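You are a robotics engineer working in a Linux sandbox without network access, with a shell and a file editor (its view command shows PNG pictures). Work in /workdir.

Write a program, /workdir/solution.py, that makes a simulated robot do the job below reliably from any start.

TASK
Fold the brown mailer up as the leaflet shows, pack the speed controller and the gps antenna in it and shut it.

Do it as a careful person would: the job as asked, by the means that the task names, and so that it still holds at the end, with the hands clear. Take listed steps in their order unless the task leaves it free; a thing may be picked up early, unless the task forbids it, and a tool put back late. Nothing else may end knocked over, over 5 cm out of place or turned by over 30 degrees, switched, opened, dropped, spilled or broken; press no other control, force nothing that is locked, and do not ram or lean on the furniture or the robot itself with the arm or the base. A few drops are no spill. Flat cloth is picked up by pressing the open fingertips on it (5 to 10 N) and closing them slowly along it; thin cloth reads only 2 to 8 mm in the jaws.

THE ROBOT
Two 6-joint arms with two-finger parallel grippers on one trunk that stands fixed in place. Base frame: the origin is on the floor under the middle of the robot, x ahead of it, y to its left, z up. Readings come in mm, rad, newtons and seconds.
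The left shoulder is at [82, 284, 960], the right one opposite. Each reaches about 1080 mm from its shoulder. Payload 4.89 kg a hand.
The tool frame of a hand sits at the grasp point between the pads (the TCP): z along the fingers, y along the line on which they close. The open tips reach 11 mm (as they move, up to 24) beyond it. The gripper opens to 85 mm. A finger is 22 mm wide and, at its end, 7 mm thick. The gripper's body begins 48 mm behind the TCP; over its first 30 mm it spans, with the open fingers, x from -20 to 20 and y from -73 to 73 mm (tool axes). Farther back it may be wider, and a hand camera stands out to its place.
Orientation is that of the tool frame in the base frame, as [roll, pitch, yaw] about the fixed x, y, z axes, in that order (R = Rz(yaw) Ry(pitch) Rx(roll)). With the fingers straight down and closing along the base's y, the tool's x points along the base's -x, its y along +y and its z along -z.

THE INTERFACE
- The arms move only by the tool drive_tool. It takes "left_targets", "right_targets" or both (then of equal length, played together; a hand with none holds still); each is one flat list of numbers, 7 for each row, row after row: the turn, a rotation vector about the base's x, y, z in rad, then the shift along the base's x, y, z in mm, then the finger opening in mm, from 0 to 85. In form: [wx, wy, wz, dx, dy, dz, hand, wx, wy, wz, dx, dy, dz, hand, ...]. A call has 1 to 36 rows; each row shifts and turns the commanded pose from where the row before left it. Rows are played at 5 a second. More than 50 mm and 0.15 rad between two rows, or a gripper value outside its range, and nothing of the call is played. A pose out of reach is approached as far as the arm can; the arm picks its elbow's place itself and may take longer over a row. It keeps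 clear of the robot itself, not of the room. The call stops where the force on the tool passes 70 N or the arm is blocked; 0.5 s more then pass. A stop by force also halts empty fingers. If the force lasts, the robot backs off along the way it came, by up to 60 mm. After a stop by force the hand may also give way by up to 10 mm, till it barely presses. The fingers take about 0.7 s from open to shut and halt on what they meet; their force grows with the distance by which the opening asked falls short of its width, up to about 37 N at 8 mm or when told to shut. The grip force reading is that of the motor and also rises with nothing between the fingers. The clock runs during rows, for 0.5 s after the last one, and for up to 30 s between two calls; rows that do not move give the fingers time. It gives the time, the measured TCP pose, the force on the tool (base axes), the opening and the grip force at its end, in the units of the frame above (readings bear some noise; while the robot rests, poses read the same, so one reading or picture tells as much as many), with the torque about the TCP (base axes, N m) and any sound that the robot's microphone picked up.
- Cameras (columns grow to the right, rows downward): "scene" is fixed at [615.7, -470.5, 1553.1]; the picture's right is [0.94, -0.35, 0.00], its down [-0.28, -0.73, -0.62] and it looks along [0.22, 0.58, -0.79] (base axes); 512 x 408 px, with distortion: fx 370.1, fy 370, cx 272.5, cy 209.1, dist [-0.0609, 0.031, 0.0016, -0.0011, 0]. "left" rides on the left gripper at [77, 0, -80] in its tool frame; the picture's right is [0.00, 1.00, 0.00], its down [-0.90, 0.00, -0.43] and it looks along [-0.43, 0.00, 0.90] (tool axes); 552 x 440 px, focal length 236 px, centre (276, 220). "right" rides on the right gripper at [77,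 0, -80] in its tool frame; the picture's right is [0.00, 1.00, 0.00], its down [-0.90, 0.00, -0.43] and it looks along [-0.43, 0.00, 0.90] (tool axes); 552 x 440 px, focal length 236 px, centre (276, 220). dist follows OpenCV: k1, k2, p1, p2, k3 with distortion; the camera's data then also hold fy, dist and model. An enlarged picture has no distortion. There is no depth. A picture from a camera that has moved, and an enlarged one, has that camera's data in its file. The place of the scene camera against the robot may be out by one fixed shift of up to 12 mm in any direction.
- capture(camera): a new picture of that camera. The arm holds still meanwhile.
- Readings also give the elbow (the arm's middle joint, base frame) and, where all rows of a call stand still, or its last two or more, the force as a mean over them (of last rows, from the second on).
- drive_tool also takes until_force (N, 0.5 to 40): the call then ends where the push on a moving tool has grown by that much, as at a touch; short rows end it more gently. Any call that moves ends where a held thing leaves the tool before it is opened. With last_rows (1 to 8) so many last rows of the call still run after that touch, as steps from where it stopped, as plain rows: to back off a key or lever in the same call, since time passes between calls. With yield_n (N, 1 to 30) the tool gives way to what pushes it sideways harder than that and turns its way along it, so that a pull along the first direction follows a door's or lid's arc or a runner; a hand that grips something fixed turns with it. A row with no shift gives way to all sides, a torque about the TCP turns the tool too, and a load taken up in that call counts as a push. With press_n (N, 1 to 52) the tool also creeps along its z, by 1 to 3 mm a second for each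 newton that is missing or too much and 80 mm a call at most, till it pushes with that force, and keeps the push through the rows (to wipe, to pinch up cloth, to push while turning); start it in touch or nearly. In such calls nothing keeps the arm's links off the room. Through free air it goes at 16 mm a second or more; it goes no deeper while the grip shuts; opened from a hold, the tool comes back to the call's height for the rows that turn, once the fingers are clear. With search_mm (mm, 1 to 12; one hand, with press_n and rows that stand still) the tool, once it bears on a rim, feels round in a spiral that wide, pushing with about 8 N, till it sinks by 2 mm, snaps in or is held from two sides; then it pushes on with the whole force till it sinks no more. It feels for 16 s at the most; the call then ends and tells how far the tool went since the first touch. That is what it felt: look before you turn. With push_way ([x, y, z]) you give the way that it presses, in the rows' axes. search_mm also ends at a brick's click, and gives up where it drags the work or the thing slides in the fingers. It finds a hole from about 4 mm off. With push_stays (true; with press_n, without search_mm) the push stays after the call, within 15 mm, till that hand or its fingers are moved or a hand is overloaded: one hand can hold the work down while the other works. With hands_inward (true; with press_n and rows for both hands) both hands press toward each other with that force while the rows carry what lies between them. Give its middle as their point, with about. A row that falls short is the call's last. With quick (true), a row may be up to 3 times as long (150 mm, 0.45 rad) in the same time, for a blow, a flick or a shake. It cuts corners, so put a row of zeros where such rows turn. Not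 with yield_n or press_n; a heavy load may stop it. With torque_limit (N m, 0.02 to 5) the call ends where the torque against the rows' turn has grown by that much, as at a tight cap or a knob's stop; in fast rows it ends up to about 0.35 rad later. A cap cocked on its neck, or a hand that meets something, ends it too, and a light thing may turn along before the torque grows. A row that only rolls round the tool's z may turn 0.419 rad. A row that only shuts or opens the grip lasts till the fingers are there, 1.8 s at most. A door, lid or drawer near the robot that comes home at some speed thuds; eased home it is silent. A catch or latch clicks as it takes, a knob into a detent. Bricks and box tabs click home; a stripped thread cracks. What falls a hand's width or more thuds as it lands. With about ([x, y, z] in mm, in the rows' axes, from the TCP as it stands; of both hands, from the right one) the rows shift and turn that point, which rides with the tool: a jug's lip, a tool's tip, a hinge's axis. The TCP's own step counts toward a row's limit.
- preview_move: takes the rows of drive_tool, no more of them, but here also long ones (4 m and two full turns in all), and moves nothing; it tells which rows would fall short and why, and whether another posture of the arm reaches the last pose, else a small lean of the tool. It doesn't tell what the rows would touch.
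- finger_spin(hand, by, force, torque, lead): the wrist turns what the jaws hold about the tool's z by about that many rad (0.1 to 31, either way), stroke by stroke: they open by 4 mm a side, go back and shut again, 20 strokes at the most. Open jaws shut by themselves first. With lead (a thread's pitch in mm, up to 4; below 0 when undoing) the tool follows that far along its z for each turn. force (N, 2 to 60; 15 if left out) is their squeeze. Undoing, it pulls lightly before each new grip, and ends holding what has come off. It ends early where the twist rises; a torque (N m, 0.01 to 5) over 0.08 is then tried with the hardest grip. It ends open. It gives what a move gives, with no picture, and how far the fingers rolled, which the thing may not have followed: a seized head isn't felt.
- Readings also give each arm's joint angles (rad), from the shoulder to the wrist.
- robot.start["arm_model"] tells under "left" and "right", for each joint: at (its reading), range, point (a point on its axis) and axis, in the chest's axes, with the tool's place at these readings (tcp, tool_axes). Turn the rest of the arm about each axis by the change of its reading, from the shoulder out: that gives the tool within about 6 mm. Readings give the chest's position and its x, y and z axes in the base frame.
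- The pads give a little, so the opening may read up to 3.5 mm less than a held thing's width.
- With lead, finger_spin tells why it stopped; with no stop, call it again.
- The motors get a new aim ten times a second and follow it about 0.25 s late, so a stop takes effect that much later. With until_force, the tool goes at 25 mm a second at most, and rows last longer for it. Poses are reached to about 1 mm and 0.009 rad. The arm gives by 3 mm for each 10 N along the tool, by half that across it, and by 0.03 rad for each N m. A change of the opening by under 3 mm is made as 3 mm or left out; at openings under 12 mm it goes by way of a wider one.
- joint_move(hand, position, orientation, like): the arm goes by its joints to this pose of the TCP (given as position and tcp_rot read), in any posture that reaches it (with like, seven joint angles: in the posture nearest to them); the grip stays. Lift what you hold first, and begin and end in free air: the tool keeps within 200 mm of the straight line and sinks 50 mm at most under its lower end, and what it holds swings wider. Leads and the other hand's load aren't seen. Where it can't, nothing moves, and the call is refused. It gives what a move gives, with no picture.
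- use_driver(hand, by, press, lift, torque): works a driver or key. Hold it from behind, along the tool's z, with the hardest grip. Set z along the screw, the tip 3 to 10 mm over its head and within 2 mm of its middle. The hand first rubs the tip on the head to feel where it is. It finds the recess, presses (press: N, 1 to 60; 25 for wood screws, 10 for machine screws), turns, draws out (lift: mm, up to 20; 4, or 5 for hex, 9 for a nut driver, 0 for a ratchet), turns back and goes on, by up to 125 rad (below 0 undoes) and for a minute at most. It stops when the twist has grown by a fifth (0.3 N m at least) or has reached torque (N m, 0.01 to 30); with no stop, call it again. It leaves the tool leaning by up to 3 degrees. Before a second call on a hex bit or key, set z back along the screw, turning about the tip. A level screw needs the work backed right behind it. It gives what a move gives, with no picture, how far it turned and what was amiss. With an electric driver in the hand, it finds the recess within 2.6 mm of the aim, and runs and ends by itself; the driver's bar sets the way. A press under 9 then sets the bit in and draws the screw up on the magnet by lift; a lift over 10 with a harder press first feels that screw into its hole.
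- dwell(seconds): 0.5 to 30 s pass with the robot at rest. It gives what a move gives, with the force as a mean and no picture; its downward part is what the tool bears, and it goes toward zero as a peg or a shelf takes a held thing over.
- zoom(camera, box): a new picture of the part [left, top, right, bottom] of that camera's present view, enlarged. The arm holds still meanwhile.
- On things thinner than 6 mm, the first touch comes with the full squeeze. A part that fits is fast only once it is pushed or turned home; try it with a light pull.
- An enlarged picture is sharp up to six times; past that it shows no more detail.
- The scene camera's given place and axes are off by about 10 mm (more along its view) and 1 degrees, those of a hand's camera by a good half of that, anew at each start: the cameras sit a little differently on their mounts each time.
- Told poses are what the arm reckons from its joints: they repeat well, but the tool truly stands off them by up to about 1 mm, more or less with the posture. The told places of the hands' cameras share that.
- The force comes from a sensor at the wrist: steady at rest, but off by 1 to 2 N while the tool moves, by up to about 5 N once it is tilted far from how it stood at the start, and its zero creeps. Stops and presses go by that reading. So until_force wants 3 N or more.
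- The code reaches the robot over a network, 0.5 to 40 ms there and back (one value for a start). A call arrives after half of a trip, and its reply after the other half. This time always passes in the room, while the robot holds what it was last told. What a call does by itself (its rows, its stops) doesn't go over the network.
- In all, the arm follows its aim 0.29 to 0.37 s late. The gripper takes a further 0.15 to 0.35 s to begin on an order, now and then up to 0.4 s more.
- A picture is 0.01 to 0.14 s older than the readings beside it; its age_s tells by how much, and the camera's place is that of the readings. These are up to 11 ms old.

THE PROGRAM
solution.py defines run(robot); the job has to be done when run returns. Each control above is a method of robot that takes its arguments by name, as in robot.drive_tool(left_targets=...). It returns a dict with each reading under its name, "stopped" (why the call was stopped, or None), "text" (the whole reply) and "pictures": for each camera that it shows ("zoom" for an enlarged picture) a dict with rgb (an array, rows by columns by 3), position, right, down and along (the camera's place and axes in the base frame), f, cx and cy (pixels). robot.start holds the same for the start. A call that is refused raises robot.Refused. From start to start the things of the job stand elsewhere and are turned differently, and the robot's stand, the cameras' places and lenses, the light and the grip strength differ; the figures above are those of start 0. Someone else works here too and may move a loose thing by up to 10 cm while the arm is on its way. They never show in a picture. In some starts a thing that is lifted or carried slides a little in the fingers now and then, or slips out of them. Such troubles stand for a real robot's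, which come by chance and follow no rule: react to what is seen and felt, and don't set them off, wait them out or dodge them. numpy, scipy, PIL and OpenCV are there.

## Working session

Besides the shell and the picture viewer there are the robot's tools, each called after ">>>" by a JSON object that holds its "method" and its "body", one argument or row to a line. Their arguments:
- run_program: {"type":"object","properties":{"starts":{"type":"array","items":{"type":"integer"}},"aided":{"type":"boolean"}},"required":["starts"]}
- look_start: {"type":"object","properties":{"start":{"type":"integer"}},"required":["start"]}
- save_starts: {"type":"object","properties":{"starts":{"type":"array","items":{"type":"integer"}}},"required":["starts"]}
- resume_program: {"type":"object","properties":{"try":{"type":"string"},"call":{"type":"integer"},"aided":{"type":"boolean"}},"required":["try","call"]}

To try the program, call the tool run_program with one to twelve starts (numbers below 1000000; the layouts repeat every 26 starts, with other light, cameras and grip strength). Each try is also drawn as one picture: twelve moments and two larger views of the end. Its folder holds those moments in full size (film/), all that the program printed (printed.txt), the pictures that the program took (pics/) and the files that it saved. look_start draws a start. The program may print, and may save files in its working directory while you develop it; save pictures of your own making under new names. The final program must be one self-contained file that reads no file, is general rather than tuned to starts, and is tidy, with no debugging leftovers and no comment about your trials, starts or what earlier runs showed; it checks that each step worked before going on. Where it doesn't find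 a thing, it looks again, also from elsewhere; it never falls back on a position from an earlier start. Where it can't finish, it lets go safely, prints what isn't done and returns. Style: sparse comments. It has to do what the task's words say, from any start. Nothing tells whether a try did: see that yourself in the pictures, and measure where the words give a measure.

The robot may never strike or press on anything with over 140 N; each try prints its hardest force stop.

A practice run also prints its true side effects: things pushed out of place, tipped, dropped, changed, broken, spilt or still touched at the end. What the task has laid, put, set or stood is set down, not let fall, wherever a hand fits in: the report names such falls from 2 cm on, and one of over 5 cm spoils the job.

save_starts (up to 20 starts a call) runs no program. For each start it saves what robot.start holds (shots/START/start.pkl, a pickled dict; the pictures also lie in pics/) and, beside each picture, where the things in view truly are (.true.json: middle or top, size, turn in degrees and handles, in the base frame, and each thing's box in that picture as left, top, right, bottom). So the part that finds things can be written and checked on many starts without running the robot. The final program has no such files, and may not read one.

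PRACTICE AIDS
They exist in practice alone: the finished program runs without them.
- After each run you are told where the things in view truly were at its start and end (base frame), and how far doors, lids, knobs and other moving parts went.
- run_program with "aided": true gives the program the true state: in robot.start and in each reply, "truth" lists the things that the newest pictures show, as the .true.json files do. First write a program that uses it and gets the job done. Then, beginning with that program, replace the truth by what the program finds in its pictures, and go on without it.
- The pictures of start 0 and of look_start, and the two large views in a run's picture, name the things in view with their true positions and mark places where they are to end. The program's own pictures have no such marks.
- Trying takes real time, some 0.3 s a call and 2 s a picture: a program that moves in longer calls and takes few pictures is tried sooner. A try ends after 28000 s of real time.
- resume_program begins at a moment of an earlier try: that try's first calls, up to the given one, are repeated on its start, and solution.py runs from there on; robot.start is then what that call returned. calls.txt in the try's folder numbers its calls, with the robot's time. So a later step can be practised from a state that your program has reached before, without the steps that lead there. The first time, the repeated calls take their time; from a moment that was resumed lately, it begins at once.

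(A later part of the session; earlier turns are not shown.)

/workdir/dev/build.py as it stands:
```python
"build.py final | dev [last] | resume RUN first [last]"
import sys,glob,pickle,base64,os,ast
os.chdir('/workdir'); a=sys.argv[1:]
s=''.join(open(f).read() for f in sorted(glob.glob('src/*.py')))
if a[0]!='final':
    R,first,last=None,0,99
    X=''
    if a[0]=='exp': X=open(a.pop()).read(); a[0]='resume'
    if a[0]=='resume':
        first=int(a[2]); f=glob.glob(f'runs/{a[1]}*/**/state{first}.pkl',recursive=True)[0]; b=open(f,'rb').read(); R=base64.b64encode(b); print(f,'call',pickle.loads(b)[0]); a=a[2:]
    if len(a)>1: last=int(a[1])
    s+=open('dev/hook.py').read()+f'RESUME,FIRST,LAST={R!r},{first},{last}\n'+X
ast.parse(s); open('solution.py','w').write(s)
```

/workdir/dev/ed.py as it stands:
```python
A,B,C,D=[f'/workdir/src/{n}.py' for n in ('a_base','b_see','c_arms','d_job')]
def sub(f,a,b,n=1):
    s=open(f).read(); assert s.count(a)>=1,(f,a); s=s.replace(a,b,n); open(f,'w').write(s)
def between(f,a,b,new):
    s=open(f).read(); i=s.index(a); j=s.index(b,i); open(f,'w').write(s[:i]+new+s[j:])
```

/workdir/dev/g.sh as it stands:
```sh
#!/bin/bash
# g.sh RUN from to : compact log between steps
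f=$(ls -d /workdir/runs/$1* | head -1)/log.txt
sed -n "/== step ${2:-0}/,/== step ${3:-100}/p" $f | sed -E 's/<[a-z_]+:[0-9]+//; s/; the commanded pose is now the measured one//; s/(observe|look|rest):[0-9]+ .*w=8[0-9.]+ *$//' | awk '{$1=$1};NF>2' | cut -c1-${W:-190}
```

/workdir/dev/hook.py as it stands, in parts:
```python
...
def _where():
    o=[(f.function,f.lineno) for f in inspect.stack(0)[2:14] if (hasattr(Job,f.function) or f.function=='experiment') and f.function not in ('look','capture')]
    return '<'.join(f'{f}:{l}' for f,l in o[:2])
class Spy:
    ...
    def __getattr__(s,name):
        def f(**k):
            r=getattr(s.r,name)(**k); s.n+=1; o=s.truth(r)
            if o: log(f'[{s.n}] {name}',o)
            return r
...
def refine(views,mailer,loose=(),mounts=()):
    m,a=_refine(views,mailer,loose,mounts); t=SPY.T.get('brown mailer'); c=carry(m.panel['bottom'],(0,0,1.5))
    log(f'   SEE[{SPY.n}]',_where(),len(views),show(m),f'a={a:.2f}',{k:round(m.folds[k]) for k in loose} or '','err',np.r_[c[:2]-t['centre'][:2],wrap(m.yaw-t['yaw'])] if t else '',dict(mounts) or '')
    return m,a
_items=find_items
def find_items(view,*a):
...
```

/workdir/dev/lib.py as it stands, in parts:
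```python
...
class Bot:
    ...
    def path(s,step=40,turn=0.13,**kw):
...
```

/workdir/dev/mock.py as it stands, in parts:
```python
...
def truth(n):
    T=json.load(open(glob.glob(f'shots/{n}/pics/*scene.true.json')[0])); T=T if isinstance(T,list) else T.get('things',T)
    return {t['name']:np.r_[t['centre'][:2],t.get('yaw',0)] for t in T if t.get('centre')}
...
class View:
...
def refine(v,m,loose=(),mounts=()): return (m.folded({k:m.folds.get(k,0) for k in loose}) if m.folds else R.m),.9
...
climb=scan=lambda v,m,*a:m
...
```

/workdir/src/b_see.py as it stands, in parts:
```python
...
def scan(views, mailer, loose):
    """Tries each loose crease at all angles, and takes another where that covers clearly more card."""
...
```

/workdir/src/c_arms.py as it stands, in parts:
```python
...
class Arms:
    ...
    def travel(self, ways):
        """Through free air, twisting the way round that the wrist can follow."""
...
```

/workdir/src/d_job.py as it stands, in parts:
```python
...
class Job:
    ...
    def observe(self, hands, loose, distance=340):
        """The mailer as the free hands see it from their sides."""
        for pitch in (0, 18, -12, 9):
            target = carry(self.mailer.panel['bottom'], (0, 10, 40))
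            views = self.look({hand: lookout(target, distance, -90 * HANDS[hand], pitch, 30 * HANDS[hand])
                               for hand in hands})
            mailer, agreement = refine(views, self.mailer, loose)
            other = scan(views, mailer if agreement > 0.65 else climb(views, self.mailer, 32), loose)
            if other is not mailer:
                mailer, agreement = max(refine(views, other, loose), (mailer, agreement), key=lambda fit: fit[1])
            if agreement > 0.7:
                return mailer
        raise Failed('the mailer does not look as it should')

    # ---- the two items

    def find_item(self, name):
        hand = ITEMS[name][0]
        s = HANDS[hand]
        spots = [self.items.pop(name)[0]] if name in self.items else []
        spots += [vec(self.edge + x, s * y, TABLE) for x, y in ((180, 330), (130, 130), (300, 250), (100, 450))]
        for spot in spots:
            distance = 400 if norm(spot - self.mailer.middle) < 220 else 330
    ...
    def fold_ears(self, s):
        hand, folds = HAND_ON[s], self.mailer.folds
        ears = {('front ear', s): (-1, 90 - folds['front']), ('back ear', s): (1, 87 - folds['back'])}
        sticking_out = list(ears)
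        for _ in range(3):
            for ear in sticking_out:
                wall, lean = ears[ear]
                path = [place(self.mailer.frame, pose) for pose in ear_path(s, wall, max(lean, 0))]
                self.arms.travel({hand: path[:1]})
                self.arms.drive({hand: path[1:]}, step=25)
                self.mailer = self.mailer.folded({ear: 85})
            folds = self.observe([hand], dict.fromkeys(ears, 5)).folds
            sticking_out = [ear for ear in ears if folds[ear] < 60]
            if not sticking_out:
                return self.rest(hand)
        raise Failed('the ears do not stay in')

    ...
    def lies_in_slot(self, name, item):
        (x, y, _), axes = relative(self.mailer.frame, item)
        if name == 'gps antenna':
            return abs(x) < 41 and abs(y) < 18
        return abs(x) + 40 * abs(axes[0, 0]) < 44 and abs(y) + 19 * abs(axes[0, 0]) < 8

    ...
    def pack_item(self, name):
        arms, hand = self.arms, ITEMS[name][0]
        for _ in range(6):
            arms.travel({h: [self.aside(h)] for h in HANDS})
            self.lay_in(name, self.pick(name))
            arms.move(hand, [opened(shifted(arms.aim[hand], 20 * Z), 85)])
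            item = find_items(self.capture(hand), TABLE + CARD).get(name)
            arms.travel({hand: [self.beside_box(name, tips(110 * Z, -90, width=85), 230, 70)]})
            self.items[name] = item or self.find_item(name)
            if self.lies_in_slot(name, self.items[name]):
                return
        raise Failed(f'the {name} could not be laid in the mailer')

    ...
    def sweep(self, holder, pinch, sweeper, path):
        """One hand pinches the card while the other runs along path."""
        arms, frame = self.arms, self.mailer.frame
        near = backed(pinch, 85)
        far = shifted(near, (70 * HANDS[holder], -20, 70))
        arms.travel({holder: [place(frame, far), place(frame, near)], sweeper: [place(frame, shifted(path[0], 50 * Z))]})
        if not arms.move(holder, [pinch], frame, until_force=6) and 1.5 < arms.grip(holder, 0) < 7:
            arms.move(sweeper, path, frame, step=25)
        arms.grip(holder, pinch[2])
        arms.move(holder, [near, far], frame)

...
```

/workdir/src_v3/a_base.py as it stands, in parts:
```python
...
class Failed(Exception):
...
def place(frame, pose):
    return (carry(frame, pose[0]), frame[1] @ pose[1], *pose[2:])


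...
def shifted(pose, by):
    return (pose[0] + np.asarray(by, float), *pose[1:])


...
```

View /workdir/tmp/m.png

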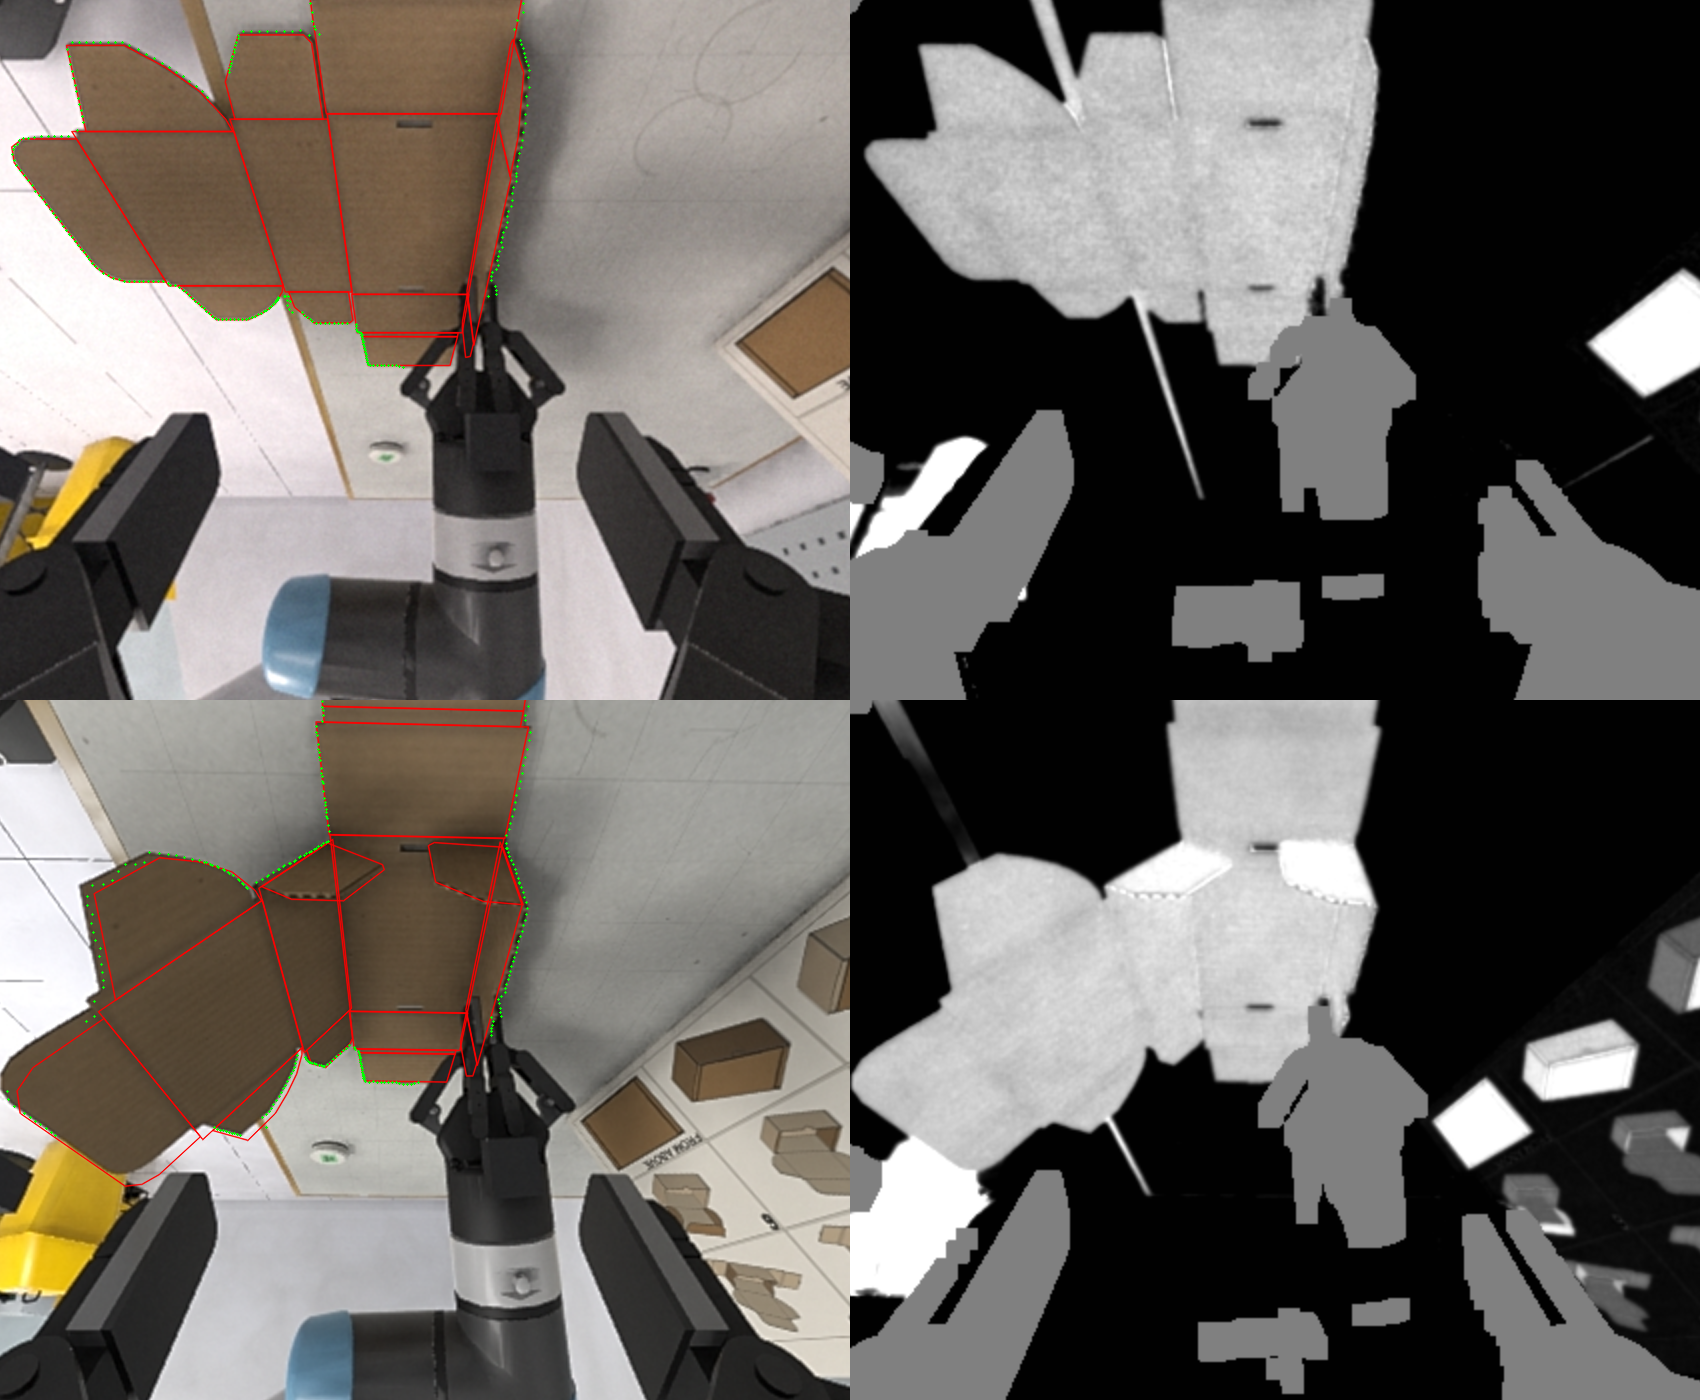

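```bash
cd /workdir && python3 - <<'E'
exec(open('dev/ed.py').read())
sub(D,'''        for pitch in (0, 18, -12, 9):
            target''','''        fits = []
        for pitch in (0, 18, -12, 9):
            target''')
between(D,"            mailer, agreement = refine(views, self.mailer, loose)\n            other","    # ---- the two items",'''            mailer, agreement = refine(views, self.mailer, loose)
            fits.append((mailer, agreement))
            other = scan(views, mailer if agreement > 0.65 else climb(views, self.mailer, 32), loose)
            if other is not mailer:
                fits.append(refine(views, other, loose))
            mailer, agreement = max(fits, key=lambda fit: fit[1])
            if agreement > 0.72:
                break
        if agreement < 0.55:
            raise Failed('the mailer does not look as it should')
        return mailer

''')
sub(D,"self.observe([hand], dict.fromkeys(ears, 5)).folds","self.observe([hand], dict.fromkeys([*ears, 'back', 'lid'], 5)).folds")
sub(D,'''            self.items[name] = item or self.find_item(name)
            if self.lies_in_slot(name, self.items[name]):
                return
''','''            if item and self.lies_in_slot(name, item):
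                return
            self.items[name] = item or self.mailer.frame
            self.items[name] = self.find_item(name)
            if self.lies_in_slot(name, self.items[name]):
                return
''')
sub(D,'''        arms.travel({holder: [place(frame, far), place(frame, near)], sweeper: [place(frame, shifted(path[0], 50 * Z))]})
''','''        arms.travel({holder: [place(frame, far), place(frame, near)],
                     sweeper: [place(frame, shifted(path[0], 50 * Z))]})
''')
H='/workdir/dev/hook.py'
sub(H,"            r=getattr(s.r,name)(**k); s.n+=1; o=s.truth(r)","            r=getattr(s.r,name)(**k); s.n+=1; o=s.truth(r); s.shots=getattr(s,'shots',0)+1")
sub(H,"    return m,a\n_items","""    FITS.append(([v.k for v in views],(mailer.x,mailer.y,mailer.yaw,mailer.folds),dict(loose),{v.hand:v.mount.copy() for v in views},dict(SPY.T),_where())); pickle.dump(FITS,open('fits.pkl','wb'))
    return m,a
FITS=[]
_init=View.__init__
def init(v,*a): _init(v,*a); v.k=SPY.shots-1
View.__init__=init
_items""")
E
python3 dev/mock.py q 2>&1 | tail -3; python3 dev/build.py dev; grep -h SEE runs/045_start[1356]/log.txt | awk '{for(i=1;i<=NF;i++) if($i ~ /^a=/) print $2, $i}' | sed 's/.*<//' | sort | awk '{k=$1; v[k]=v[k]" "substr($2,3)} END{for(k in v) print k, v[k]}' | cut -c1-200; grep -h '!!' runs/045_start*/log.txt | grep -v TOUCH | sed 's/.*!!//' | cut -c1-100 | sort | uniq -c
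```

```text
time 340 calls 157 pics 39
lay_at_edge:824  0.74 0.76 0.79 0.80 0.82 0.85 0.88 0.88 0.88 0.89 0.91
fold_flaps:1070  0.86 0.86
survey:645  0.29 0.59 0.59 0.59
pack:1051  0.84 0.85 0.86 0.86 0.86 0.86 0.89
survey:655  0.88 0.88 0.88 0.88 0.89 0.89 0.89 0.90
press_tabs_home:988  0.77 0.82 0.86 0.91 0.92
lay_in:1027  0.83 0.88 0.89 0.89 0.97 0.97
fold_flaps:1075  0.80 0.83 0.88
shut:1100  0.86
raise_front:869  0.82 0.86 0.87 0.91
fold_ears:923  0.55 0.55 0.55 0.57 0.60 0.60 0.60 0.62 0.63 0.64 0.64 0.64 0.64 0.64 0.65 0.66 0.70 0.70 0.70 0.70 0.71 0.71 0.73 0.77
follow:849  0.66 0.69 0.75 0.76 0.80 0.81 0.82 0.82 0.82 0.85 0.86 0.86 0.87
      7  heard: click
      1  heard: click stopped in row 4 (right hand): the held thing left the tool; the commanded pose is now
      3  stopped in row 14 (left hand): the held thing left the tool; the commanded pose is now the measured
      1  stopped in row 14 (right hand): the held thing left the tool; the commanded pose is now the measure
      1  stopped in row 6 (right hand): the held thing left the tool; the commanded pose is now the measured
```

```bash
cd /workdir && W=170 dev/g.sh 045_start6 3 5 | grep -v SEE | tail -75
```

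```text
== step 3 fold the first side after call 84 edge 581.8290254557427
[85] 182s fold_ears:920 lF=[-3 0 1] w=0.0 M(774 -19 741 y90 t0)
[86] 186s fold_ears:921 lF=[-2 0 0] w=0.0 M(774 -19 742 y90 t0) rfe=84
[87] 188s fold_ears:920 lF=[-2 0 0] w=0.0 M(774 -19 741 y90 t0)
[88] 192s fold_ears:921 lF=[-2 0 0] w=0.0 M(774 -19 742 y90 t0) rbe=79 BW=49
[89] 194s observe:678 lF=[-2 0 0] w=85.0 M(774 -18 742 y90 t0)
[91] 195s observe:678 lF=[-2 1 0] w=85.0 M(774 -18 741 y90 t0)
[93] 198s rest:630 lF=[0 0 0] w=85.0 M(774 -19 741 y90 t0)
[94] 202s bring:845 rF=[1 0 3] w=2.7 M(727 -19 793 y90 t83) FW=87 BW=83
[95] 202s bring:845 rF=[ 2 0 11] w=2.7
[96] 205s roll_side:932 lF=[0 0 0] w=0.0
[97] 209s roll_side:933 lF=[-1 1 0] w=0.0 rfe=89 row=86 rwt=5 riw=5 rbe=89
[98] 210s bring:845 rF=[ 2 -1 10] w=3.1 M(722 -19 793 y90 t89) FW=89 BW=89
[99] 213s roll_side:937 lF=[-3 -1 -2] w=56.2 row=90 rwt=99 riw=41
[100] 217s roll_side:938 lF=[ 4 2 -2] w=14.8 M(719 -19 793 y91 t88) rwt=72 riw=101
[101] 218s roll_side:941 lF=[ 3 2 -1] w=11.3 M(718 -18 793 y91 t87) FW=91 rwt=70 riw=108 BW=87
[102] 220s roll_side:942 lF=[-7 2 0] w=11.7 M(721 -20 793 y89 t86)
[103] 221s roll_side:943 lF=[-7 3 -1] w=10.1 M(722 -21 793 y89 t86) riw=110
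[104] 222s roll_side:946 lF=[-2 0 -2] w=17.9 M(721 -20 793 y90 t87) rwt=76 riw=103
[105] 223s roll_side:947 lF=[-1 -1 -1] w=17.9
[106] 225s roll_side:941 lF=[-2 2 -2] w=10.9
[107] 227s roll_side:942 lF=[-4 2 -2] w=10.5 M(722 -21 793 y89 t87) rwt=83 riw=97 !! heard: click
[108] 228s roll_side:943 lF=[-5 4 -1] w=10.1
== step 4 fold the second side after call 108 edge 581.8290254557427
[109] 229s change_hands:964 lF=[-4 4 -1] w=10.1
[110] 230s change_hands:967 rF=[ 1 -2 2] w=16.0 M(724 -21 795 y90 t87)
[111] 231s change_hands:968 rF=[1 0 1] w=16.0
[113] 238s bring:845 lF=[-1 0 11] w=9.8 M(713 -1 742 y92 t0)
[114] 241s fold_ears:920 rF=[-1 0 1] w=0.0
[115] 246s fold_ears:921 rF=[0 0 0] w=0.0 lfe=82
[116] 247s fold_ears:920 rF=[0 0 1] w=0.0 M(713 -1 741 y92 t0)
[117] 251s fold_ears:921 rF=[-1 0 0] w=0.0 M(713 0 741 y92 t0) lbe=86
[123] 261s bring:845 lF=[-3 -2 5] w=9.8 M(728 30 796 y91 t89) BW=89 rw=2
[124] 263s roll_side:932 rF=[0 0 1] w=0.0
[125] 267s roll_side:933 rF=[ 1 -1 2] w=0.0 M(727 30 795 y90 t90) low=85 lwt=5 liw=5
[126] 271s roll_side:937 rF=[-1 0 1] w=56.6 M(731 32 796 y92 t90) lfe=90 low=90 lwt=99 liw=38 lbe=90
[127] 274s roll_side:938 rF=[ 5 -1 1] w=15.6 M(724 29 795 y88 t90) lwt=74 liw=99
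[128] 276s roll_side:941 rF=[ 6 -1 2] w=11.3 lwt=70 liw=109
[129] 278s roll_side:942 rF=[ 1 -2 1] w=10.9 M(728 31 795 y90 t90) lwt=78 liw=102
[130] 279s roll_side:943 rF=[1 0 1] w=10.9
[131] 280s roll_side:946 rF=[1 0 2] w=18.3 liw=101
[132] 281s roll_side:947 rF=[ 2 -1 2] w=18.3
[133] 282s roll_side:941 rF=[ 1 -1 2] w=10.9 lwt=80 !! heard: click
[134] 284s roll_side:942 rF=[-4 0 2] w=11.7 M(733 32 795 y93 t90) riw=99
[135] 285s roll_side:943 rF=[-4 -1 2] w=11.3 M(733 33 795 y93 t90)
[136] 288s fold_right_side:977 rF=[ 1 -1 1] w=24.6 M(730 31 795 y91 t90)
[137] 288s fold_right_side:978 rF=[ 2 -1 2] w=24.6
[138] 292s rest:630 rF=[0 0 0] w=85.0 M(729 31 795 y91 t90)
[139] 296s bring:845 lF=[-2 2 13] w=9.8 M(713 0 741 y92 t0)
[140] 298s fold_right_side:981 lF=[0 0 0] w=26.5 M(713 -1 741 y92 t0) riw=97
[141] 300s fold_right_side:982 lF=[0 0 0] w=26.5
[145] 309s press_tabs_home:991 lF=[-1 0 0] w=0.0 rF=[0 0 1] w=0.0
[146] 310s press_tabs_home:992 lF=[0 0 0] w=0.0 rF=[0 0 0] w=0.0
[147] 312s press_tabs_home:993 lF=[-4 1 20] w=0.0 rF=[-4 0 20] w=0.0 lwt=83 liw=96
[148] 313s press_tabs_home:994 lF=[0 0 0] w=0.0 rF=[0 0 1] w=0.0
== step 5 pack the items after call 148 edge 581.8290254557427
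```

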